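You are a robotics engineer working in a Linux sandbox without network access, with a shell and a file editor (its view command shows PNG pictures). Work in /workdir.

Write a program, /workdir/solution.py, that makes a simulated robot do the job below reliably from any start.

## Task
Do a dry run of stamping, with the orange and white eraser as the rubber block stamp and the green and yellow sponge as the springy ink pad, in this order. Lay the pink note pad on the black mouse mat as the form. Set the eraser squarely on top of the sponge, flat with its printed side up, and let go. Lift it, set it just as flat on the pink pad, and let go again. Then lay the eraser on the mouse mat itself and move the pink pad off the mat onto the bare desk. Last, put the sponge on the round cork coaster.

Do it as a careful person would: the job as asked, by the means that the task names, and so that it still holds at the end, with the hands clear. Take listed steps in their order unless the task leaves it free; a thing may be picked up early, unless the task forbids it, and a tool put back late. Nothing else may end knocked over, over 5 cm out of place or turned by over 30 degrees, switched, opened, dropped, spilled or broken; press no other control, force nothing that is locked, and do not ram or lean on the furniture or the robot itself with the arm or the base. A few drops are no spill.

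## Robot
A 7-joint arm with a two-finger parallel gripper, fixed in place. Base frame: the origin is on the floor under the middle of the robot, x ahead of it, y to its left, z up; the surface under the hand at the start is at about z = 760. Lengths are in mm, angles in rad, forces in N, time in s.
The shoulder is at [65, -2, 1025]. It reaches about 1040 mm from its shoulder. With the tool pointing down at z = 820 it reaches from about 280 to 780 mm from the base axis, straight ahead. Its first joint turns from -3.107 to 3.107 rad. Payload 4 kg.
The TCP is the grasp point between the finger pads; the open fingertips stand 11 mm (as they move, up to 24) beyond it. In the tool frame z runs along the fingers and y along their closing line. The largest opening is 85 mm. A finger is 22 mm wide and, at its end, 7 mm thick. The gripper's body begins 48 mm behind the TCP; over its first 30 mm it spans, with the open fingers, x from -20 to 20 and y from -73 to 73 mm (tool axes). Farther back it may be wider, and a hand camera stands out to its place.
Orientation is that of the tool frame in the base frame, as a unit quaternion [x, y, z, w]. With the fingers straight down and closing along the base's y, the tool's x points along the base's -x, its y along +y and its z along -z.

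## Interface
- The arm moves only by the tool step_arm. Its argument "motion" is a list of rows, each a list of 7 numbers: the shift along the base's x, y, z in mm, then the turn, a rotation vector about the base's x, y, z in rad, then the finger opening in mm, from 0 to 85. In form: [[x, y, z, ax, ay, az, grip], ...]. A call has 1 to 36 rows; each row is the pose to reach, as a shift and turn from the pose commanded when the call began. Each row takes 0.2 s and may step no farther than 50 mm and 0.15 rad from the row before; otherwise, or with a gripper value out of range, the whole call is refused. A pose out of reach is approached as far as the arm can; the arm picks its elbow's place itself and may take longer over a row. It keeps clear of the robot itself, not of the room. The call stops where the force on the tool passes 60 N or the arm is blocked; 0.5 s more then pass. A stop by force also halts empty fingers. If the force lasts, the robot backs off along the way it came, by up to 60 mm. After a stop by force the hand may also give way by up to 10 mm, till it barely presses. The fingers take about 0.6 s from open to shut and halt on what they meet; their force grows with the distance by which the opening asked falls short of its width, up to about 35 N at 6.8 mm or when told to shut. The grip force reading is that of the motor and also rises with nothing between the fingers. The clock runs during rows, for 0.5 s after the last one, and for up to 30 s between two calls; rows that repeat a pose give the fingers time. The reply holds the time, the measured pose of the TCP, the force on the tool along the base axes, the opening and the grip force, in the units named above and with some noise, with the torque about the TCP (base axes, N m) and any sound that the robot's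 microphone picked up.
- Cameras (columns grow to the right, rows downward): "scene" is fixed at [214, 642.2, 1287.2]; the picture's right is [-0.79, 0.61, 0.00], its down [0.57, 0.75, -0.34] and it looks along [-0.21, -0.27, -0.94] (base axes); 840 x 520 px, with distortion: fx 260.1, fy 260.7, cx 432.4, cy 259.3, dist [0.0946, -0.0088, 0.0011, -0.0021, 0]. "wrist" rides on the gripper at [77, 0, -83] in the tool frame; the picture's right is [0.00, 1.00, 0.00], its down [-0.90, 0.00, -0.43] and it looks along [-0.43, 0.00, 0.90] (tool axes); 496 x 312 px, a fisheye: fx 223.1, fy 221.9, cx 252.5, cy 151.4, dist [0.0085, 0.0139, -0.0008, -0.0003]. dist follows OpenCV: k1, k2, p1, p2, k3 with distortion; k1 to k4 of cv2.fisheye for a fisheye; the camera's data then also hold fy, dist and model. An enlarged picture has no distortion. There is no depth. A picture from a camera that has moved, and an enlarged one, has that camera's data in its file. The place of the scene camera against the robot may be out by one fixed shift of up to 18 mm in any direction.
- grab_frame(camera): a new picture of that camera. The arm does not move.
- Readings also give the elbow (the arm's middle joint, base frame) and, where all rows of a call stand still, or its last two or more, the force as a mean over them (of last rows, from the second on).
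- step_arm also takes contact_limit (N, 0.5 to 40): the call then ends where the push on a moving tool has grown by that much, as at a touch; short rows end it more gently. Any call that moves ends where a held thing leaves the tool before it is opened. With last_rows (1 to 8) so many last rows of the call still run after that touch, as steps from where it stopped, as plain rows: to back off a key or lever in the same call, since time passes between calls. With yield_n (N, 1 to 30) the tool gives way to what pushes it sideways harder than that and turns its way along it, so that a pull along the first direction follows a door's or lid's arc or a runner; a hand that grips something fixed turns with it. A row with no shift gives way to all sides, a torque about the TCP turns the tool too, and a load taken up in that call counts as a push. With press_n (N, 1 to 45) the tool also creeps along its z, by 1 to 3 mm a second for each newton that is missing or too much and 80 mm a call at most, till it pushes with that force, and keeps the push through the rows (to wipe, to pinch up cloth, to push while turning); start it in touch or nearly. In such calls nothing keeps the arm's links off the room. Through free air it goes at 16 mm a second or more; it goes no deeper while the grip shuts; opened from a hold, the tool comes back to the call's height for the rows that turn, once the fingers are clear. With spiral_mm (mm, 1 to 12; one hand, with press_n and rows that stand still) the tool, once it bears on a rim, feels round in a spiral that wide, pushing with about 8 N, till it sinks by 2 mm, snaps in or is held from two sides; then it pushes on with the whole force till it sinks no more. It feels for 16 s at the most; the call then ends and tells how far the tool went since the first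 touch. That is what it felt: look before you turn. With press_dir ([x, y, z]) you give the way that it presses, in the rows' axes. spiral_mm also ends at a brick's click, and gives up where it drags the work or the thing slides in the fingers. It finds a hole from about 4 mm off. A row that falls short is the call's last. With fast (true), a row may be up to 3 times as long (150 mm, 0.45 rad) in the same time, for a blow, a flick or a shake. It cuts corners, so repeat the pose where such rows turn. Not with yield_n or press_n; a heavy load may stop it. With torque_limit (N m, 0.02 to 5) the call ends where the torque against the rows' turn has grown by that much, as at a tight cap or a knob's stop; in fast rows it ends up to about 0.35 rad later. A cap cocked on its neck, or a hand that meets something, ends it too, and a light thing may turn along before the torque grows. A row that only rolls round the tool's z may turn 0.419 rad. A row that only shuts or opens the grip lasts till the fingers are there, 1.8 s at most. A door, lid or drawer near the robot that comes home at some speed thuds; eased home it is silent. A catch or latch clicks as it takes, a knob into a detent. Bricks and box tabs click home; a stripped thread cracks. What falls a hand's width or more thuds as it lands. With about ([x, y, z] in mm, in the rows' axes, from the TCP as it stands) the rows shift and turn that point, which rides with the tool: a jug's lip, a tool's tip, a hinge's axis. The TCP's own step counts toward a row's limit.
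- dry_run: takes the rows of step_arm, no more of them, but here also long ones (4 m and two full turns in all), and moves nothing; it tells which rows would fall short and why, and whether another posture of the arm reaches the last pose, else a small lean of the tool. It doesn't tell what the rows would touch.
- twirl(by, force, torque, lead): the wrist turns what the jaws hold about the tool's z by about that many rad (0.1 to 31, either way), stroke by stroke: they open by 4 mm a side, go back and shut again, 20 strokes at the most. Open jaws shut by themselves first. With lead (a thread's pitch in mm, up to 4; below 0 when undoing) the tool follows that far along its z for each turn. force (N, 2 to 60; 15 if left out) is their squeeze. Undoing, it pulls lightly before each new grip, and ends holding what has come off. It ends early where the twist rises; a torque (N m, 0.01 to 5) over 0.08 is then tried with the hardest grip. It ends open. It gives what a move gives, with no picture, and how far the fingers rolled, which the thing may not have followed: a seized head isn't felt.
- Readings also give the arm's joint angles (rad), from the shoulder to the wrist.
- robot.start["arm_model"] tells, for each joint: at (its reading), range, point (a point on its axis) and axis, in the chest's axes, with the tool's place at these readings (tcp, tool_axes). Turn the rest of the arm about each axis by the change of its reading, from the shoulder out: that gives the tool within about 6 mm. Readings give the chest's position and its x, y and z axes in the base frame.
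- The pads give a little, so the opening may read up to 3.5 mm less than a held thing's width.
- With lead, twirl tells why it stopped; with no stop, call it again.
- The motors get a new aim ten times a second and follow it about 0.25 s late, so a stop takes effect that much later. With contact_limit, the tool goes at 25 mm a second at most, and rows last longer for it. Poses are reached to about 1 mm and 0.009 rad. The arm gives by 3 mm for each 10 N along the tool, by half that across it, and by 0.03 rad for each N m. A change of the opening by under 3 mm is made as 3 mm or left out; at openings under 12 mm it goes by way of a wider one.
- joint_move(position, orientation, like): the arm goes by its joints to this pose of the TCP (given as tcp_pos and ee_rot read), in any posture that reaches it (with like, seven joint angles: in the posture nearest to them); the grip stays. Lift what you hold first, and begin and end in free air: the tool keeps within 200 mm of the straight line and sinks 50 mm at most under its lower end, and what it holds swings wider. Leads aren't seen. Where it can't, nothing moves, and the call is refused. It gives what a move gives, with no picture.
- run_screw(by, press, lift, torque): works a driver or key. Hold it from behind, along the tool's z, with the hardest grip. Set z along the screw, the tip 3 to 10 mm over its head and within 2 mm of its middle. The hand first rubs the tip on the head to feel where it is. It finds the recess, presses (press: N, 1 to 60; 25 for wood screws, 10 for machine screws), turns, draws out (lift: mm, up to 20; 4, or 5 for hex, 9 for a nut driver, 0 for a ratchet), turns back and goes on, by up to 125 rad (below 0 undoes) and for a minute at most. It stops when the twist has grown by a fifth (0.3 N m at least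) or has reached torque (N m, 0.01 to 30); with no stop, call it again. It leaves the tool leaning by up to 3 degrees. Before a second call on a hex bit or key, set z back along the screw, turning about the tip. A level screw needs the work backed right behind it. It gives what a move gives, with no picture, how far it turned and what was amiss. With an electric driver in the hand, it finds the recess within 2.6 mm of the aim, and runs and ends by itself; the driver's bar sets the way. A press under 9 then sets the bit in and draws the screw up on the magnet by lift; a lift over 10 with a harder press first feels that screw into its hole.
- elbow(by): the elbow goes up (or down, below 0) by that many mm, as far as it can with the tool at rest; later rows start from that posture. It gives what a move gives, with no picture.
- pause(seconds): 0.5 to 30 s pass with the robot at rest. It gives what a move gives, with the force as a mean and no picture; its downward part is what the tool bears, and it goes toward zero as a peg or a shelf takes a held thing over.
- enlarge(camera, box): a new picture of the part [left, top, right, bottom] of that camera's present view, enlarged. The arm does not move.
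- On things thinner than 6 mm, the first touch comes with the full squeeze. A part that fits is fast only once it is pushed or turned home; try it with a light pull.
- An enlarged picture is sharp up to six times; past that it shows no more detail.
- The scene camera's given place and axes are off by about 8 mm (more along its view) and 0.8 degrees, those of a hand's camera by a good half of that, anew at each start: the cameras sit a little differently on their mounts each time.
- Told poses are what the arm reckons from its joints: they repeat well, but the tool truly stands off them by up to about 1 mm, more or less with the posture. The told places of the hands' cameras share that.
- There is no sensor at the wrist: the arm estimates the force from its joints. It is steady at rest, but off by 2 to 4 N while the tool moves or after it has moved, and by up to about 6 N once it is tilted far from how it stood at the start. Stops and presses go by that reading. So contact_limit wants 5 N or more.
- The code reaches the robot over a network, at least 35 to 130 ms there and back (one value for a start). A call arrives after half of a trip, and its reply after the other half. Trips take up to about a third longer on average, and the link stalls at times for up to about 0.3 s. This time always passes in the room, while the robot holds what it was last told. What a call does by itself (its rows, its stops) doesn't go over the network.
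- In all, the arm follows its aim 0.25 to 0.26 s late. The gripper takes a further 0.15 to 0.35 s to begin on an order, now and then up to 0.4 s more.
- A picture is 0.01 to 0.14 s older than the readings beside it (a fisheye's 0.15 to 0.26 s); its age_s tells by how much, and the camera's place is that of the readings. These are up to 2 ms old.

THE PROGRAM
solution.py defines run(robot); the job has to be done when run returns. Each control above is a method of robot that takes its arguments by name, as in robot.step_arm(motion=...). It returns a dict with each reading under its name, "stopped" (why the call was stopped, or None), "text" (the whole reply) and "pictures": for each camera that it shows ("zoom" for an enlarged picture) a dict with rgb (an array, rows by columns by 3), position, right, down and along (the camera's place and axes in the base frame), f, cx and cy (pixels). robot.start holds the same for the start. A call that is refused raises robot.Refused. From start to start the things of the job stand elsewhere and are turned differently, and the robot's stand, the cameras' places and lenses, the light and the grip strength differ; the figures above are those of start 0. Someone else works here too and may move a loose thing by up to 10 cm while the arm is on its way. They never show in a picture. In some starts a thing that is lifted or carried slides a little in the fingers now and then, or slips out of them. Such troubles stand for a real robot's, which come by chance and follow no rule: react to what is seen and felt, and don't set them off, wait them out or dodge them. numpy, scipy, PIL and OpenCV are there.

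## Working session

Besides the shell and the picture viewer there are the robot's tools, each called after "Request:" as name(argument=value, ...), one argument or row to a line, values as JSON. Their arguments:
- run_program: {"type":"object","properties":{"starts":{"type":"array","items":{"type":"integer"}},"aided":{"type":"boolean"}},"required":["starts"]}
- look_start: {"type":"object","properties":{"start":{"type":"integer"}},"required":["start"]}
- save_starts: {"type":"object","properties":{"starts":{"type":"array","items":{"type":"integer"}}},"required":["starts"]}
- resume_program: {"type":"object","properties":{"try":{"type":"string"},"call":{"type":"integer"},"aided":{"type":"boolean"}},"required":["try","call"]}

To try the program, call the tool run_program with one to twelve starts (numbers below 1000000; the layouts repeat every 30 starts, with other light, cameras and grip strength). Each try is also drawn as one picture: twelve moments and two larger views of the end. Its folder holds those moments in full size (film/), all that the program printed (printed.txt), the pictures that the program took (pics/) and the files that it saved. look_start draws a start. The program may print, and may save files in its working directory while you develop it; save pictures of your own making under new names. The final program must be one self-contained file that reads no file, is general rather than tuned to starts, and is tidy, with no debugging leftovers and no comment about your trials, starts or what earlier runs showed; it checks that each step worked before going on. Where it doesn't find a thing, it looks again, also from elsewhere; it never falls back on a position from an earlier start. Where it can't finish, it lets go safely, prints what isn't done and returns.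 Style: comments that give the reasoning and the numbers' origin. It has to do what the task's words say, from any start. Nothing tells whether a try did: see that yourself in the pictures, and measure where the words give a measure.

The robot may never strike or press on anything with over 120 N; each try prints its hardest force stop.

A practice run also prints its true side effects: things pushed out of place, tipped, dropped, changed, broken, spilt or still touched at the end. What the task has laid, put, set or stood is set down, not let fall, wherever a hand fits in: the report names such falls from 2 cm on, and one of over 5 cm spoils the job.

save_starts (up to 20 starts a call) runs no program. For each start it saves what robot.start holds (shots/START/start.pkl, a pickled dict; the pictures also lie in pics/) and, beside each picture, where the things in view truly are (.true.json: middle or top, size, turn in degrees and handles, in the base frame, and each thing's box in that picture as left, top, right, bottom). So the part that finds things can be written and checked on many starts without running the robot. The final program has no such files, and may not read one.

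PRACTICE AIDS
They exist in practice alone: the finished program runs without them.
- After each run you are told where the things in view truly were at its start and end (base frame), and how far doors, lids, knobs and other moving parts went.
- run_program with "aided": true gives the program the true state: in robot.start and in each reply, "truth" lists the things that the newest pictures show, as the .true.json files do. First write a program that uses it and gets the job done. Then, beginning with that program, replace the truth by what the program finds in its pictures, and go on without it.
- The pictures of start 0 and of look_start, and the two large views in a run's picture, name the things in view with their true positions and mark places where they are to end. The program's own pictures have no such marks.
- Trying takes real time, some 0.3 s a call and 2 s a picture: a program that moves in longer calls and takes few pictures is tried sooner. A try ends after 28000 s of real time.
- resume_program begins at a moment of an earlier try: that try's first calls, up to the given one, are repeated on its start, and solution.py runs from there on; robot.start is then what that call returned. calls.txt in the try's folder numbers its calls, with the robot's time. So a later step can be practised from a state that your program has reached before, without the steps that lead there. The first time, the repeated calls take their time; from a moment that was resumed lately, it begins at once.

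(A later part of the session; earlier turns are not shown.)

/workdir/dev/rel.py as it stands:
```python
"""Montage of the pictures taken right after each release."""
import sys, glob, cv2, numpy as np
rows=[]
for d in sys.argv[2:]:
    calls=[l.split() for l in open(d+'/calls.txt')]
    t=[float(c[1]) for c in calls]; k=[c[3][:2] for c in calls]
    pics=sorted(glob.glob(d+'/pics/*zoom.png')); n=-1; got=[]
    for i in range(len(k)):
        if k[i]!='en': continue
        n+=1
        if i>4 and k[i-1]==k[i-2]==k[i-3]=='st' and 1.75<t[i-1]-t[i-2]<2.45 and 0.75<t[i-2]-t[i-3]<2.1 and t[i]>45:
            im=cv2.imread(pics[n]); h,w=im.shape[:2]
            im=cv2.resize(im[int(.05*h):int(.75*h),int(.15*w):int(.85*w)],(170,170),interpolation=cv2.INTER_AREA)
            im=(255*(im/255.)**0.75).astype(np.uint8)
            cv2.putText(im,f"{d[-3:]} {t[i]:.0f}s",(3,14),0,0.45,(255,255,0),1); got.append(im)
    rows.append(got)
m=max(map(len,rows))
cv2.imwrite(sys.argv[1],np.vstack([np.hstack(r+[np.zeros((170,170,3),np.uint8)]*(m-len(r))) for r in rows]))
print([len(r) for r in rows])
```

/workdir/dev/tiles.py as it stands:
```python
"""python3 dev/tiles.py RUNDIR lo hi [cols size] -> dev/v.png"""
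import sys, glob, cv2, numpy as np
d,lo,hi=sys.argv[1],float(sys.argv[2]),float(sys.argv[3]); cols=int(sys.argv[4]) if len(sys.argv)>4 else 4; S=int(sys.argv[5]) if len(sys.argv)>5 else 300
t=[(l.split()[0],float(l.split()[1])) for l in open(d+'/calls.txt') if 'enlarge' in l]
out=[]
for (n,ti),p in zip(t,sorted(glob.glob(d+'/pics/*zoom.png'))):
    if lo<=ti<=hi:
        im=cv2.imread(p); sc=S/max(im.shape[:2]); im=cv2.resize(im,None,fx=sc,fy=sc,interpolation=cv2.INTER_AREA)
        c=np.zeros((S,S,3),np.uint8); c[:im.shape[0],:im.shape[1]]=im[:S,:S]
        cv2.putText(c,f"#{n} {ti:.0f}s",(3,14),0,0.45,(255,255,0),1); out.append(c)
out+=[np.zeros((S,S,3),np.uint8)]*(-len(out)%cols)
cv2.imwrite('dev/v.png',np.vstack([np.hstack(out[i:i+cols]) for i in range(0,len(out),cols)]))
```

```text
truly, at the end (base frame, mm): sticky notes middle [353.0, 418.0, 765.0], turned -44.0 degrees; mouse mat middle [611.0, 339.0, 761.0], turned -46.0 degrees; eraser middle [635.0, 310.0, 769.0], turned 135.0 degrees; sponge middle [149.0, 866.0, 782.0]; plywood desk top [601.0, 531.0, 760.0], turned -45.0 degrees; coaster middle [144.0, 861.0, 763.0], turned 39.0 degrees; right mouse button middle [565.0, 380.0, 789.0], slid to -0.0 (shut 0.0, open 1.0); scroll wheel middle [553.0, 390.0, 786.0], turned to -0.0 degrees (shut 0.0, open 360.0); computer mouse middle [533.0, 365.0, 783.0], turned -45.0 degrees; left mouse button middle [542.0, 400.0, 789.0], slid to -0.0 (shut 0.0, open 1.0); forward thumb button middle [517.0, 394.0, 784.0], slid to -0.0 (shut 0.0, open 1.0); number pad plus key middle [467.0, 464.0, 788.0], slid to -0.0 (shut 0.0, open 4.0); number pad enter key middle [440.0, 436.0, 786.0], slid to -0.0 (shut 0.0, open 4.0); number pad minus key middle [487.0, 484.0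, 790.0], slid to -0.0 (shut 0.0, open 4.0); lock key middle [504.0, 501.0, 791.0], slid to -0.0 (shut 0.0, open 4.0); monitor power button middle [706.0, 518.0, 945.0], slid to -0.0 (shut 0.0, open 2.0)
truly, parts that move: second alt key slides from 0 (shut) to 4 (open) mm: -0 at the start, -0 to -0 on the way, -0 at the end; space key slides from 0 (shut) to 4 (open) mm: -0 at the start, -0 to -0 on the way, -0 at the end; fn key slides from 0 (shut) to 4 (open) mm: -0 at the start, -0 to -0 on the way, -0 at the end; menu key slides from 0 (shut) to 4 (open) mm: -0 at the start, -0 to -0 on the way, -0 at the end; m key slides from 0 (shut) to 4 (open) mm: -0 at the start, -0 to -0 on the way, -0 at the end; comma key slides from 0 (shut) to 4 (open) mm: -0 at the start, -0 to -0 on the way, -0 at the end; n key slides from 0 (shut) to 4 (open) mm: -0 at the start, -0 to -0 on the way, -0 at the end; dot key slides from 0 (shut) to 4 (open) mm: -0 at the start, -0 to -0 on the way, -0 at the end
Done.

start 238: the program ran to its end; ended at 259 s after 130 calls; force stops 0; side effects: none; picture: runs/044_start238/film.png
truly, at the start (base frame, mm): sticky notes middle [315.0, 385.0, 765.0], turned -45.0 degrees; mouse mat middle [575.0, 304.0, 761.0], turned -46.0 degrees; eraser middle [99.0, 577.0, 766.0], turned 86.0 degrees; sponge middle [665.0, 311.0, 779.0]; plywood desk top [565.0, 495.0, 760.0], turned -45.0 degrees; coaster middle [16.0, 725.0, 763.0], turned 156.0 degrees; second alt key middle [243.0, 546.0, 785.0], slid to -0.0 (shut 0.0, open 4.0); fn key middle [260.0, 529.0, 785.0], slid to -0.0 (shut 0.0, open 4.0); space key middle [192.0, 596.0, 785.0], slid to -0.0 (shut 0.0, open 4.0); menu key middle [277.0, 513.0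, 785.0], slid to -0.0 (shut 0.0, open 4.0); comma key middle [245.0, 571.0, 786.0], slid to -0.0 (shut 0.0, open 4.0); m key middle [231.0, 585.0, 786.0], slid to -0.0 (shut 0.0, open 4.0); dot key middle [258.0, 558.0, 786.0], slid to -0.0 (shut 0.0, open 4.0); n key middle [217.0, 598.0, 786.0], slid to -0.0 (shut 0.0, open 4.0); slash key middle [272.0, 545.0, 786.0], slid to -0.0 (shut 0.0, open 4.0); second ctrl key middle [294.0, 496.0, 785.0], slid to -0.0 (shut 0.0, open 4.0)
truly, at the end (base frame, mm): sticky notes middle [319.0, 384.0, 765.0], turned -45.0 degrees; mouse mat middle [576.0, 304.0, 761.0], turned -46.0 degrees; eraser middle [599.0, 269.0, 769.0], turned -44.0 degrees; sponge middle [17.0, 725.0, 782.0]; plywood desk top [565.0, 495.0, 760.0], turned -45.0 degrees; coaster middle [16.0, 725.0, 763.0], turned 156.0 degrees; right mouse button middle [529.0, 345.0, 789.0], slid to -0.0 (shut 0.0, open 1.0); scroll wheel middle [518.0, 355.0, 786.0], turned to -0.0 degrees (shut 0.0, open 360.0); computer mouse middle [498.0, 329.0, 783.0], turned -45.0 degrees; left mouse button middle [507.0, 364.0, 789.0], slid to -0.0 (shut 0.0, open 1.0); forward thumb button middle [481.0, 359.0, 784.0], slid to -0.0 (shut 0.0, open 1.0); number pad enter key middle [405.0, 401.0, 786.0], slid to -0.0 (shut 0.0, open 4.0); number pad plus key middle [431.0, 428.0, 788.0], slid to -0.0 (shut 0.0, open 4.0); number pad minus key middle [451.0, 449.0, 790.0], slid to -0.0 (shut 0.0, open 4.0); lock key middle [468.0, 466.0, 791.0], slid to -0.0 (shut 0.0, open 4.0); computer glass door middle [799.0, 260.0, 996.0], turned to 0.0 degrees (shut 0.0, open 48.0)
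truly, parts that move: second alt key slides from 0 (shut) to 4 (open) mm: -0 at the start, -0 to -0 on the way, -0 at the end; fn key slides from 0 (shut) to 4 (open) mm: -0 at the start, -0 to -0 on the way, -0 at the end; space key slides from 0 (shut) to 4 (open) mm: -0 at the start, -0 to -0 on the way, -0 at the end; menu key slides from 0 (shut) to 4 (open) mm: -0 at the start, -0 to -0 on the way, -0 at the end; comma key slides from 0 (shut) to 4 (open) mm: -0 at the start, -0 to -0 on the way, -0 at the end; m key slides from 0 (shut) to 4 (open) mm: -0 at the start, -0 to -0 on the way, -0 at the end; dot key slides from 0 (shut) to 4 (open) mm: -0 at the start, -0 to -0 on the way, -0 at the end; n key slides from 0 (shut) to 4 (open) mm: -0 at the start, -0 to -0 on the way, -0 at the end
Done.

start 239: the program ran to its end; ended at 247 s after 130 calls; force stops 0; side effects: none; picture: runs/044_start239/film.png
truly, at the start (base frame, mm): sticky notes middle [314.0, 456.0, 765.0], turned -45.0 degrees; mouse mat middle [575.0, 374.0, 761.0], turned -46.0 degrees; eraser middle [178.0, 563.0, 766.0], turned -39.0 degrees; sponge middle [665.0, 382.0, 779.0]; plywood desk top [565.0, 566.0, 760.0], turned -45.0 degrees; coaster middle [78.0, 873.0, 763.0], turned 44.0 degrees; number pad enter key middle [405.0, 472.0, 786.0], slid to -0.0 (shut 0.0, open 4.0); number pad dot key middle [384.0, 478.0, 785.0], slid to -0.0 (shut 0.0, open 4.0); computer mouse middle [497.0, 400.0, 783.0], turned -45.0 degrees; number pad three key middle [398.0, 492.0, 786.0], slid to -0.0 (shut 0.0, open 4.0); number pad zero key middle [364.0, 498.0, 785.0], slid to -0.0 (shut 0.0, open 4.0); left mouse button middle [507.0, 435.0, 789.0], slid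 to -0.0 (shut 0.0, open 1.0); scroll wheel middle [518.0, 425.0, 786.0], turned to -0.0 degrees (shut 0.0, open 360.0); number pad two key middle [384.0, 505.0, 786.0], slid to -0.0 (shut 0.0, open 4.0); right mouse button middle [529.0, 415.0, 789.0], slid to -0.0 (shut 0.0, open 1.0); number pad plus key middle [431.0, 499.0, 788.0], slid to -0.0 (shut 0.0, open 4.0)
truly, at the end (base frame, mm): sticky notes middle [320.0, 453.0, 765.0], turned -44.0 degrees; mouse mat middle [576.0, 374.0, 761.0], turned -46.0 degrees; eraser middle [602.0, 343.0, 769.0], turned -45.0 degrees; sponge middle [82.0, 875.0, 782.0]; plywood desk top [565.0, 566.0, 760.0], turned -45.0 degrees; coaster middle [78.0, 873.0, 763.0], turned 44.0 degrees; right mouse button middle [529.0, 415.0, 789.0], slid to -0.0 (shut 0.0, open 1.0); scroll wheel middle [518.0, 425.0, 786.0], turned to -0.0 degrees (shut 0.0, open 360.0); computer mouse middle [498.0, 400.0, 783.0], turned -45.0 degrees; left mouse button middle [507.0, 435.0, 789.0], slid to -0.0 (shut 0.0, open 1.0); forward thumb button middle [481.0, 429.0, 784.0], slid to -0.0 (shut 0.0, open 1.0); number pad enter key middle [405.0, 472.0, 786.0], slid to -0.0 (shut 0.0, open 4.0); number pad plus key middle [431.0, 499.0, 788.0], slid to -0.0 (shut 0.0, open 4.0); number pad minus key middle [451.0, 519.0, 790.0], slid to -0.0 (shut 0.0, open 4.0); computer glass door middle [799.0, 331.0, 996.0], turned to 0.0 degrees (shut 0.0, open 48.0); lock key middle [468.0, 537.0, 791.0], slid to -0.0 (shut 0.0, open 4.0)
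truly, parts that move: number pad enter key slides from 0 (shut) to 4 (open) mm: -0 at the start, -0 to -0 on the way, -0 at the end; number pad dot key slides from 0 (shut) to 4 (open) mm: -0 at the start, -0 to -0 on the way, -0 at the end; number pad three key slides from 0 (shut) to 4 (open) mm: -0 at the start, -0 to -0 on the way, -0 at the end; number pad zero key slides from 0 (shut) to 4 (open) mm: -0 at the start, -0 to -0 on the way, -0 at the end; left mouse button slides from 0 (shut) to 1 (open) mm: -0 at the start, -0 to -0 on the way, -0 at the end; scroll wheel turns from 0 (shut) to 360 (open) degrees: -0 at the start, -0 to -0 on the way, -0 at the end; number pad two key slides from 0 (shut) to 4 (open) mm: -0 at the start, -0 to -0 on the way, -0 at the end; right mouse button slides from 0 (shut) to 1 (open) mm: -0 at the start, -0 to -0 on the way, -0 at the end
Done.

start 240: the program ran to its end; ended at 259 s after 133 calls; force stops 0; side effects: none; picture: runs/044_start240/film.png
truly, at the start (base frame, mm): sticky notes middle [315.0, 385.0, 765.0], turned -45.0 degrees; mouse mat middle [575.0, 304.0, 761.0], turned -46.0 degrees; eraser middle [244.0, 437.0, 766.0], turned -136.0 degrees; sponge middle [665.0, 311.0, 779.0]; plywood desk top [565.0, 495.0, 760.0], turned -45.0 degrees; coaster middle [127.0, 839.0, 763.0], turned 56.0 degrees; intake fan middle [831.0, 39.0, 865.0], turned to -0.0 degrees (shut 0.0, open 360.0); computer glass door middle [799.0, 260.0, 996.0], turned to 0.0 degrees (shut 0.0, open 48.0); computer mouse middle [497.0, 329.0, 783.0], turned -45.0 degrees; right mouse button middle [529.0, 345.0, 789.0], slid to -0.0 (shut 0.0, open 1.0); scroll wheel middle [518.0, 355.0, 786.0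], turned to -0.0 degrees (shut 0.0, open 360.0); left mouse button middle [507.0, 364.0, 789.0], slid to -0.0 (shut 0.0, open 1.0); dust filter tray middle [858.0, 195.0, 775.0], slid to 0.0 (shut 0.0, open 190.0); number pad enter key middle [405.0, 401.0, 786.0], slid to -0.0 (shut 0.0, open 4.0); desktop computer middle [897.0, 170.0, 982.0], turned -45.0 degrees
truly, at the end (base frame, mm): sticky notes middle [320.0, 380.0, 765.0], turned -45.0 degrees; mouse mat middle [576.0, 304.0, 761.0], turned -46.0 degrees; eraser middle [593.0, 275.0, 769.0], turned -45.0 degrees; sponge middle [132.0, 839.0, 782.0]; plywood desk top [565.0, 495.0, 760.0], turned -45.0 degrees; coaster middle [127.0, 839.0, 763.0], turned 56.0 degrees; right mouse button middle [529.0, 345.0, 789.0], slid to -0.0 (shut 0.0, open 1.0); computer mouse middle [498.0, 329.0, 783.0], turned -45.0 degrees; scroll wheel middle [518.0, 355.0, 786.0], turned to -0.0 degrees (shut 0.0, open 360.0); left mouse button middle [507.0, 364.0, 789.0], slid to -0.0 (shut 0.0, open 1.0); back thumb button middle [471.0, 346.0, 784.0], slid to -0.0 (shut 0.0, open 1.0); forward thumb button middle [481.0, 359.0, 784.0], slid to -0.0 (shut 0.0, open 1.0); number pad enter key middle [405.0, 401.0, 786.0], slid to -0.0 (shut 0.0, open 4.0); number pad plus key middle [431.0, 428.0, 788.0], slid to -0.0 (shut 0.0, open 4.0); number pad minus key middle [451.0, 449.0, 790.0], slid to -0.0 (shut 0.0, open 4.0); lock key middle [468.0, 466.0, 791.0], slid to -0.0 (shut 0.0, open 4.0)
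truly, parts that move: intake fan turns from 0 (shut) to 360 (open) degrees: -0 at the start, -0 to -0 on the way, -0 at the end; computer glass door turns from 0 (shut) to 48 (open) degrees: 0 at the start, 0 to 0 on the way, 0 at the end; right mouse button slides from 0 (shut) to 1 (open) mm: -0 at the start, -0 to -0 on the way, -0 at the end; scroll wheel turns from 0 (shut) to 360 (open) degrees: -0 at the start, -0 to -0 on the way, -0 at the end; left mouse button slides from 0 (shut) to 1 (open) mm: -0 at the start, -0 to -0 on the way, -0 at the end; dust filter tray slides from 0 (shut) to 190 (open) mm: 0 at the start, 0 to 0 on the way, 0 at the end; number pad enter key slides from 0 (shut) to 4 (open) mm: -0 at the start, -0 to -0 on the way, -0 at the end; number pad dot key slides from 0 (shut) to 4 (open) mm: -0 at the start, -0 to -0 on the way, -0 at the end
Done.

start 241: the program ran to its end; ended at 302 s after 152 calls; force stops 0; side effects: none; picture: runs/044_start241/film.png
truly, at the start (base frame, mm): sticky notes middle [211.0, 400.0, 765.0], turned 38.0 degrees; mouse mat middle [540.0, 268.0, 761.0], turned -46.0 degrees; eraser middle [134.0, 472.0, 766.0], turned 163.0 degrees; sponge middle [629.0, 276.0, 779.0]; plywood desk top [530.0, 460.0, 760.0], turned -45.0 degrees; coaster middle [194.0, 852.0, 763.0], turned 82.0 degrees; second alt key middle [208.0, 510.0, 785.0], slid to -0.0 (shut 0.0, open 4.0); space key middle [157.0, 560.0, 785.0], slid to -0.0 (shut 0.0, open 4.0); fn key middle [225.0, 494.0, 785.0], slid to -0.0 (shut 0.0, open 4.0); m key middle [196.0, 549.0, 786.0], slid to -0.0 (shut 0.0, open 4.0); comma key middle [210.0, 536.0, 786.0], slid to -0.0 (shut 0.0, open 4.0); n key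 middle [182.0, 562.0, 786.0], slid to -0.0 (shut 0.0, open 4.0); dot key middle [223.0, 522.0, 786.0], slid to -0.0 (shut 0.0, open 4.0); menu key middle [242.0, 477.0, 785.0], slid to -0.0 (shut 0.0, open 4.0); b key middle [169.0, 576.0, 786.0], slid to -0.0 (shut 0.0, open 4.0); slash key middle [237.0, 509.0, 786.0], slid to -0.0 (shut 0.0, open 4.0)
truly, at the end (base frame, mm): sticky notes middle [281.0, 351.0, 765.0], turned 45.0 degrees; mouse mat middle [540.0, 268.0, 761.0], turned -46.0 degrees; eraser middle [563.0, 238.0, 769.0], turned -45.0 degrees; sponge middle [194.0, 854.0, 782.0]; plywood desk top [530.0, 460.0, 760.0], turned -45.0 degrees; coaster middle [194.0, 851.0, 763.0], turned 82.0 degrees; right mouse button middle [494.0, 309.0, 789.0], slid to -0.0 (shut 0.0, open 1.0); scroll wheel middle [483.0, 319.0, 786.0], turned to -0.0 degrees (shut 0.0, open 360.0); computer mouse middle [462.0, 294.0, 783.0], turned -45.0 degrees; left mouse button middle [471.0, 329.0, 789.0], slid to -0.0 (shut 0.0, open 1.0); forward thumb button middle [446.0, 323.0, 784.0], slid to -0.0 (shut 0.0, open 1.0); number pad plus key middle [396.0, 393.0, 788.0], slid to -0.0 (shut 0.0, open 4.0); number pad enter key middle [369.0, 366.0, 786.0], slid to -0.0 (shut 0.0, open 4.0); number pad minus key middle [416.0, 413.0, 790.0], slid to -0.0 (shut 0.0, open 4.0); lock key middle [433.0, 430.0, 791.0], slid to -0.0 (shut 0.0, open 4.0); monitor power button middle [635.0, 447.0, 945.0], slid to -0.0 (shut 0.0, open 2.0)
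truly, parts that move: second alt key slides from 0 (shut) to 4 (open) mm: -0 at the start, -0 to -0 on the way, -0 at the end; space key slides from 0 (shut) to 4 (open) mm: -0 at the start, -0 to -0 on the way, -0 at the end; fn key slides from 0 (shut) to 4 (open) mm: -0 at the start, -0 to -0 on the way, -0 at the end; m key slides from 0 (shut) to 4 (open) mm: -0 at the start, -0 to -0 on the way, -0 at the end; comma key slides from 0 (shut) to 4 (open) mm: -0 at the start, -0 to -0 on the way, -0 at the end; n key slides from 0 (shut) to 4 (open) mm: -0 at the start, -0 to -0 on the way, -0 at the end; dot key slides from 0 (shut) to 4 (open) mm: -0 at the start, -0 to -0 on the way, -0 at the end; menu key slides from 0 (shut) to 4 (open) mm: -0 at the start, -0 to -0 on the way, -0 at the end
Mishap: the eraser is no longer where it was
Mishap: stopped in row 5: the held thing left the tool; the commanded pose is now the measured one
Done.

start 242: the program ran to its end; ended at 284 s after 145 calls; force stops 0; side effects: none; picture: runs/044_start242/film.png
truly, at the start (base frame, mm): sticky notes middle [385.0, 386.0, 765.0], turned -45.0 degrees; mouse mat middle [646.0, 304.0, 761.0], turned -46.0 degrees; eraser middle [209.0, 521.0, 766.0], turned -55.0 degrees; sponge middle [735.0, 311.0, 779.0]; plywood desk top [636.0, 495.0, 760.0], turned -45.0 degrees; coaster middle [169.0, 810.0, 763.0], turned -151.0 degrees; space key middle [263.0, 596.0, 785.0], slid to -0.0 (shut 0.0, open 4.0); alt key middle [212.0, 646.0, 785.0], slid to -0.0 (shut 0.0, open 4.0); second alt key middle [314.0, 546.0, 785.0], slid to -0.0 (shut 0.0, open 4.0); sys key middle [195.0, 663.0, 785.0], slid to -0.0 (shut 0.0, open 4.0); b key middle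 [275.0, 611.0, 786.0], slid to -0.0 (shut 0.0, open 4.0); v key middle [261.0, 625.0, 786.0], slid to -0.0 (shut 0.0, open 4.0); n key middle [288.0, 598.0, 786.0], slid to -0.0 (shut 0.0, open 4.0); c key middle [247.0, 638.0, 786.0], slid to -0.0 (shut 0.0, open 4.0); m key middle [302.0, 585.0, 786.0], slid to -0.0 (shut 0.0, open 4.0); fn key middle [331.0, 529.0, 785.0], slid to -0.0 (shut 0.0, open 4.0)
truly, at the end (base frame, mm): sticky notes middle [390.0, 380.0, 765.0], turned -44.0 degrees; mouse mat middle [646.0, 304.0, 761.0], turned -46.0 degrees; eraser middle [671.0, 271.0, 769.0], turned -44.0 degrees; sponge middle [175.0, 809.0, 782.0]; plywood desk top [636.0, 495.0, 760.0], turned -45.0 degrees; coaster middle [169.0, 810.0, 763.0], turned -151.0 degrees; right mouse button middle [600.0, 345.0, 789.0], slid to -0.0 (shut 0.0, open 1.0); scroll wheel middle [589.0, 355.0, 786.0], turned to -0.0 degrees (shut 0.0, open 360.0); computer mouse middle [568.0, 329.0, 783.0], turned -45.0 degrees; left mouse button middle [577.0, 364.0, 789.0], slid to -0.0 (shut 0.0, open 1.0); forward thumb button middle [552.0, 359.0, 784.0], slid to -0.0 (shut 0.0, open 1.0); number pad plus key middle [502.0, 428.0, 788.0], slid to -0.0 (shut 0.0, open 4.0); number pad enter key middle [475.0, 401.0, 786.0], slid to -0.0 (shut 0.0, open 4.0); number pad minus key middle [522.0, 449.0, 790.0], slid to -0.0 (shut 0.0, open 4.0); lock key middle [539.0, 466.0, 791.0], slid to -0.0 (shut 0.0, open 4.0); monitor power button middle [741.0, 482.0, 945.0], slid to -0.0 (shut 0.0, open 2.0)
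truly, parts that move: space key slides from 0 (shut) to 4 (open) mm: -0 at the start, -0 to -0 on the way, -0 at the end; alt key slides from 0 (shut) to 4 (open) mm: -0 at the start, -0 to -0 on the way, -0 at the end; second alt key slides from 0 (shut) to 4 (open) mm: -0 at the start, -0 to -0 on the way, -0 at the end; sys key slides from 0 (shut) to 4 (open) mm: -0 at the start, -0 to -0 on the way, -0 at the end; b key slides from 0 (shut) to 4 (open) mm: -0 at the start, -0 to -0 on the way, -0 at the end; v key slides from 0 (shut) to 4 (open) mm: -0 at the start, -0 to -0 on the way, -0 at the end; n key slides from 0 (shut) to 4 (open) mm: -0 at the start, -0 to -0 on the way, -0 at the end; c key slides from 0 (shut) to 4 (open) mm: -0 at the start, -0 to -0 on the way, -0 at the end
Mishap: stopped in row 17: the held thing left the tool; the commanded pose is now the measured one
Done.

start 243: the program ran to its end; ended at 264 s after 137 calls; force stops 0; side effects: none; picture: runs/044_start243/film.png
truly, at the start (base frame, mm): sticky notes middle [350.0, 350.0, 765.0], turned -45.0 degrees; mouse mat middle [611.0, 268.0, 761.0], turned -46.0 degrees; eraser middle [198.0, 481.0, 766.0], turned -75.0 degrees; sponge middle [700.0, 276.0, 779.0]; plywood desk top [601.0, 460.0, 760.0], turned -45.0 degrees; coaster middle [103.0, 750.0, 763.0], turned -48.0 degrees; space key middle [228.0, 561.0, 785.0], slid to -0.0 (shut 0.0, open 4.0); second alt key middle [279.0, 511.0, 785.0], slid to -0.0 (shut 0.0, open 4.0); fn key middle [296.0, 494.0, 785.0], slid to -0.0 (shut 0.0, open 4.0); m key middle [266.0, 549.0, 786.0], slid to -0.0 (shut 0.0, open 4.0); n key middle [253.0, 563.0, 786.0], slid to -0.0 (shut 0.0, open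 4.0); comma key middle [280.0, 536.0, 786.0], slid to -0.0 (shut 0.0, open 4.0); b key middle [239.0, 576.0, 786.0], slid to -0.0 (shut 0.0, open 4.0); dot key middle [294.0, 523.0, 786.0], slid to -0.0 (shut 0.0, open 4.0); menu key middle [313.0, 477.0, 785.0], slid to -0.0 (shut 0.0, open 4.0); v key middle [226.0, 589.0, 786.0], slid to -0.0 (shut 0.0, open 4.0)
truly, at the end (base frame, mm): sticky notes middle [355.0, 349.0, 765.0], turned -45.0 degrees; mouse mat middle [611.0, 268.0, 761.0], turned -46.0 degrees; eraser middle [634.0, 240.0, 769.0], turned 135.0 degrees; sponge middle [106.0, 749.0, 782.0]; plywood desk top [601.0, 460.0, 760.0], turned -45.0 degrees; coaster middle [103.0, 750.0, 763.0], turned -48.0 degrees; right mouse button middle [565.0, 309.0, 789.0], slid to -0.0 (shut 0.0, open 1.0); scroll wheel middle [553.0, 319.0, 786.0], turned to -0.0 degrees (shut 0.0, open 360.0); computer mouse middle [533.0, 294.0, 783.0], turned -45.0 degrees; left mouse button middle [542.0, 329.0, 789.0], slid to -0.0 (shut 0.0, open 1.0); forward thumb button middle [517.0, 323.0, 784.0], slid to -0.0 (shut 0.0, open 1.0); computer glass door middle [834.0, 225.0, 996.0], turned to 0.0 degrees (shut 0.0, open 48.0); number pad plus key middle [467.0, 393.0, 788.0], slid to -0.0 (shut 0.0, open 4.0); number pad enter key middle [440.0, 366.0, 786.0], slid to -0.0 (shut 0.0, open 4.0); number pad minus key middle [487.0, 413.0, 790.0], slid to -0.0 (shut 0.0, open 4.0); monitor power button middle [706.0, 447.0, 945.0], slid to -0.0 (shut 0.0, open 2.0)
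truly, parts that move: space key slides from 0 (shut) to 4 (open) mm: -0 at the start, -0 to -0 on the way, -0 at the end; second alt key slides from 0 (shut) to 4 (open) mm: -0 at the start, -0 to -0 on the way, -0 at the end; fn key slides from 0 (shut) to 4 (open) mm: -0 at the start, -0 to -0 on the way, -0 at the end; m key slides from 0 (shut) to 4 (open) mm: -0 at the start, -0 to -0 on the way, -0 at the end; n key slides from 0 (shut) to 4 (open) mm: -0 at the start, -0 to -0 on the way, -0 at the end; comma key slides from 0 (shut) to 4 (open) mm: -0 at the start, -0 to -0 on the way, -0 at the end; b key slides from 0 (shut) to 4 (open) mm: -0 at the start, -0 to -0 on the way, -0 at the end; dot key slides from 0 (shut) to 4 (open) mm: -0 at the start, -0 to -0 on the way, -0 at the end
Mishap: the note pad is no longer where it was
Done.

start 244: the program ran to its end; ended at 275 s after 142 calls; force stops 0; side effects: none; picture: runs/044_start244/film.png
truly, at the start (base frame, mm): sticky notes middle [279.0, 421.0, 765.0], turned -45.0 degrees; mouse mat middle [540.0, 339.0, 761.0], turned -46.0 degrees; eraser middle [191.0, 502.0, 766.0], turned -45.0 degrees; sponge middle [629.0, 347.0, 779.0]; plywood desk top [530.0, 531.0, 760.0], turned -45.0 degrees; coaster middle [95.0, 872.0, 763.0], turned 148.0 degrees; computer mouse middle [462.0, 365.0, 783.0], turned -45.0 degrees; right mouse button middle [494.0, 380.0, 789.0], slid to -0.0 (shut 0.0, open 1.0); computer glass door middle [764.0, 296.0, 996.0], turned to 0.0 degrees (shut 0.0, open 48.0); left mouse button middle [471.0, 400.0, 789.0], slid to -0.0 (shut 0.0, open 1.0); intake fan middle [795.0, 75.0, 865.0], turned to -0.0 degrees (shut 0.0, open 360.0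); number pad enter key middle [369.0, 436.0, 786.0], slid to -0.0 (shut 0.0, open 4.0); number pad dot key middle [349.0, 443.0, 785.0], slid to -0.0 (shut 0.0, open 4.0); number pad plus key middle [396.0, 464.0, 788.0], slid to -0.0 (shut 0.0, open 4.0); number pad three key middle [362.0, 456.0, 786.0], slid to -0.0 (shut 0.0, open 4.0); number pad six key middle [376.0, 470.0, 787.0], slid to -0.0 (shut 0.0, open 4.0)
truly, at the end (base frame, mm): sticky notes middle [285.0, 421.0, 765.0], turned -44.0 degrees; mouse mat middle [540.0, 339.0, 761.0], turned -46.0 degrees; eraser middle [565.0, 305.0, 769.0], turned 135.0 degrees; sponge middle [101.0, 875.0, 782.0]; plywood desk top [530.0, 531.0, 760.0], turned -45.0 degrees; coaster middle [95.0, 871.0, 763.0], turned 148.0 degrees; right mouse button middle [494.0, 380.0, 789.0], slid to -0.0 (shut 0.0, open 1.0); scroll wheel middle [483.0, 390.0, 786.0], turned to -0.0 degrees (shut 0.0, open 360.0); computer mouse middle [462.0, 365.0, 783.0], turned -45.0 degrees; left mouse button middle [471.0, 400.0, 789.0], slid to -0.0 (shut 0.0, open 1.0); forward thumb button middle [446.0, 394.0, 784.0], slid to -0.0 (shut 0.0, open 1.0); number pad enter key middle [369.0, 436.0, 786.0], slid to -0.0 (shut 0.0, open 4.0); number pad plus key middle [396.0, 464.0, 788.0], slid to -0.0 (shut 0.0, open 4.0); number pad minus key middle [416.0, 484.0, 790.0], slid to -0.0 (shut 0.0, open 4.0); computer glass door middle [764.0, 296.0, 996.0], turned to 0.0 degrees (shut 0.0, open 48.0); lock key middle [433.0, 501.0, 791.0], slid to -0.0 (shut 0.0, open 4.0)
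truly, parts that move: right mouse button slides from 0 (shut) to 1 (open) mm: -0 at the start, -0 to -0 on the way, -0 at the end; computer glass door turns from 0 (shut) to 48 (open) degrees: 0 at the start, 0 to 0 on the way, 0 at the end; left mouse button slides from 0 (shut) to 1 (open) mm: -0 at the start, -0 to -0 on the way, -0 at the end; intake fan turns from 0 (shut) to 360 (open) degrees: -0 at the start, -0 to -0 on the way, -0 at the end; number pad enter key slides from 0 (shut) to 4 (open) mm: -0 at the start, -0 to -0 on the way, -0 at the end; number pad dot key slides from 0 (shut) to 4 (open) mm: -0 at the start, -0 to -0 on the way, -0 at the end; number pad plus key slides from 0 (shut) to 4 (open) mm: -0 at the start, -0 to -0 on the way, -0 at the end; number pad three key slides from 0 (shut) to 4 (open) mm: -0 at the start, -0 to -0 on the way, -0 at the end
Mishap: the eraser is no longer where it was
Done.

start 245: the program ran to its end; ended at 304 s after 157 calls; force stops 0; side effects: none; picture: runs/044_start245/film.png
truly, at the start (base frame, mm): sticky notes middle [385.0, 244.0, 765.0], turned -45.0 degrees; mouse mat middle [646.0, 162.0, 761.0], turned -46.0 degrees; eraser middle [282.0, 323.0, 766.0], turned -158.0 degrees; sponge middle [735.0, 170.0, 779.0]; plywood desk top [636.0, 354.0, 760.0], turned -45.0 degrees; coaster middle [216.0, 716.0, 763.0], turned -136.0 degrees; ctrl key middle [178.0, 538.0, 785.0], slid to -0.0 (shut 0.0, open 4.0); sys key middle [195.0, 521.0, 785.0], slid to -0.0 (shut 0.0, open 4.0); alt key middle [212.0, 504.0, 785.0], slid to -0.0 (shut 0.0, open 4.0); shift key middle [198.0, 545.0, 786.0], slid to -0.0 (shut 0.0, open 4.0); z key middle [220.0, 523.0,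 786.0], slid to -0.0 (shut 0.0, open 4.0); x key middle [234.0, 510.0, 786.0], slid to -0.0 (shut 0.0, open 4.0); caps key middle [208.0, 562.0, 787.0], slid to -0.0 (shut 0.0, open 4.0); a key middle [227.0, 543.0, 787.0], slid to -0.0 (shut 0.0, open 4.0); c key middle [248.0, 496.0, 786.0], slid to -0.0 (shut 0.0, open 4.0); s key middle [241.0, 530.0, 787.0], slid to -0.0 (shut 0.0, open 4.0)
truly, at the end (base frame, mm): sticky notes middle [392.0, 242.0, 765.0], turned -44.0 degrees; mouse mat middle [646.0, 162.0, 761.0], turned -46.0 degrees; eraser middle [672.0, 131.0, 769.0], turned 136.0 degrees; sponge middle [223.0, 719.0, 782.0]; plywood desk top [636.0, 354.0, 760.0], turned -45.0 degrees; coaster middle [216.0, 716.0, 763.0], turned -136.0 degrees; right mouse button middle [600.0, 203.0, 789.0], slid to -0.0 (shut 0.0, open 1.0); scroll wheel middle [589.0, 213.0, 786.0], turned to -0.0 degrees (shut 0.0, open 360.0); computer mouse middle [568.0, 188.0, 783.0], turned -45.0 degrees; left mouse button middle [578.0, 223.0, 789.0], slid to -0.0 (shut 0.0, open 1.0); number pad enter key middle [476.0, 259.0, 786.0], slid to -0.0 (shut 0.0, open 4.0); number pad plus key middle [502.0, 287.0, 788.0], slid to -0.0 (shut 0.0, open 4.0); number pad minus key middle [522.0, 307.0, 790.0], slid to -0.0 (shut 0.0, open 4.0); lock key middle [539.0, 324.0, 791.0], slid to -0.0 (shut 0.0, open 4.0); number pad three key middle [469.0, 280.0, 786.0], slid to -0.0 (shut 0.0, open 4.0); number pad six key middle [482.0, 293.0, 787.0], slid to -0.0 (shut 0.0, open 4.0)
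truly, parts that move: ctrl key slides from 0 (shut) to 4 (open) mm: -0 at the start, -0 to -0 on the way, -0 at the end; sys key slides from 0 (shut) to 4 (open) mm: -0 at the start, -0 to -0 on the way, -0 at the end; alt key slides from 0 (shut) to 4 (open) mm: -0 at the start, -0 to -0 on the way, -0 at the end; shift key slides from 0 (shut) to 4 (open) mm: -0 at the start, -0 to -0 on the way, -0 at the end; z key slides from 0 (shut) to 4 (open) mm: -0 at the start, -0 to -0 on the way, -0 at the end; x key slides from 0 (shut) to 4 (open) mm: -0 at the start, -0 to -0 on the way, -0 at the end; caps key slides from 0 (shut) to 4 (open) mm: -0 at the start, -0 to -0 on the way, -0 at the end; a key slides from 0 (shut) to 4 (open) mm: -0 at the start, -0 to -0 on the way, -0 at the end
Mishap: stopped in row 16: the held thing left the tool; the commanded pose is now the measured one
Mishap: stopped in row 5: the held thing left the tool; the commanded pose is now the measured one
Done.
```

```bash
cd /workdir; python3 dev/rel.py dev/v.png runs/044_start23[4-9] && python3 dev/rel.py dev/v2.png runs/044_start24[0-5]; md5sum solution.py dev/final_043.py; grep -n -i -E "open\(|\.save|imwrite|truth|trial|start [0-9]|run [0-9]" solution.py; ls runs/044_start233 runs/043_start233 2>/dev/null
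```

```text
[4, 6, 6, 5, 6, 6]
[6, 8, 6, 6, 6, 7]
1fc947ba37d128020bdfa21db7c9601e  solution.py
1fc947ba37d128020bdfa21db7c9601e  dev/final_043.py
runs/043_start233:
calls.txt
film
film.png
pics
printed.txt
solution.py
```

View /workdir/dev/v.png

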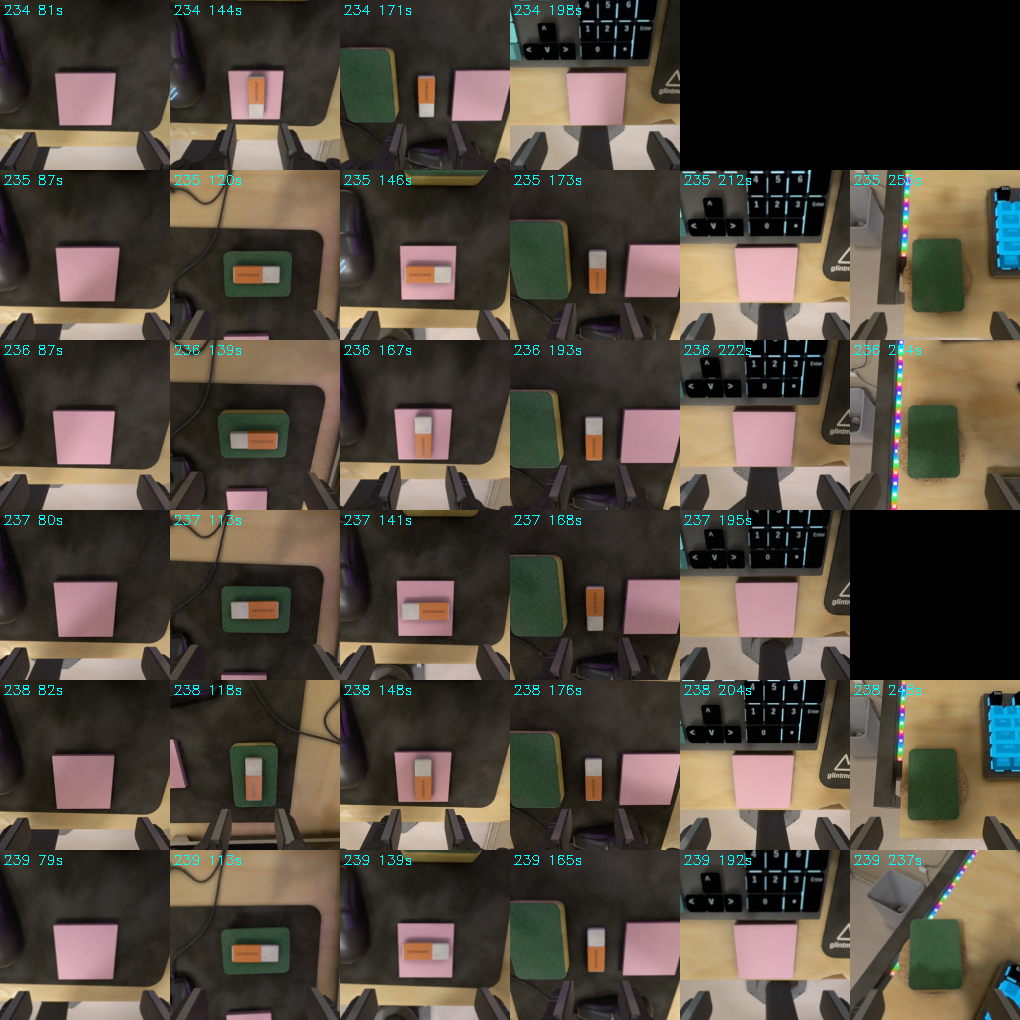

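View /workdir/dev/v2.png

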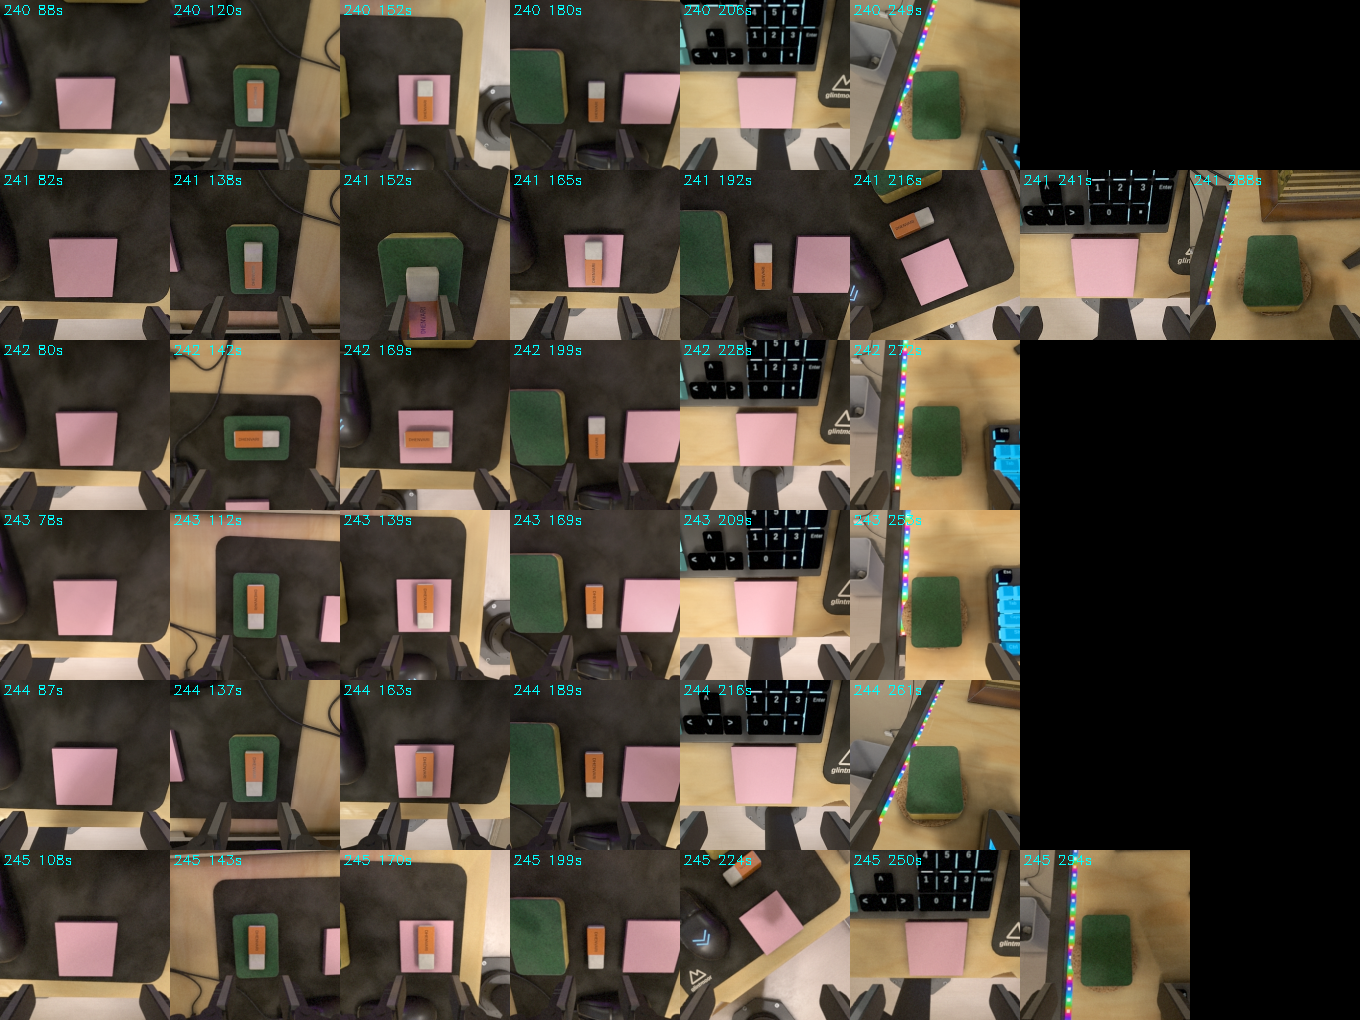

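```bash
cd /workdir && python3 dev/tiles.py runs/044_start234 104 130 5 240; cat runs/04[34]_start2*/printed.txt | sed 's/row [0-9]*/row N/' | sort | uniq -c; grep -l "held thing left" runs/04[34]_start2*/printed.txt | wc -l; grep -l "no longer" runs/04[34]_start2*/printed.txt | wc -l
```

```text
     24 Done.
      8 Mishap: stopped in row N: the held thing left the tool; the commanded pose is now the measured one
      1 Mishap: the eraser does not sit in the fingers as it should
      4 Mishap: the eraser is no longer where it was
      2 Mishap: the note pad did not lie still while the camera was calibrated
      3 Mishap: the note pad is no longer where it was
7
7
```

View /workdir/dev/v.png

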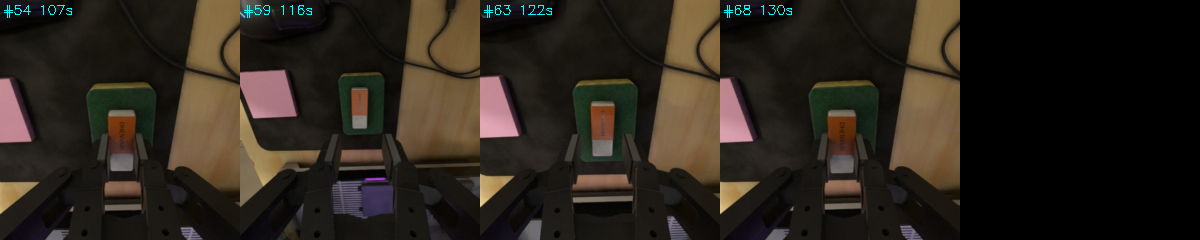

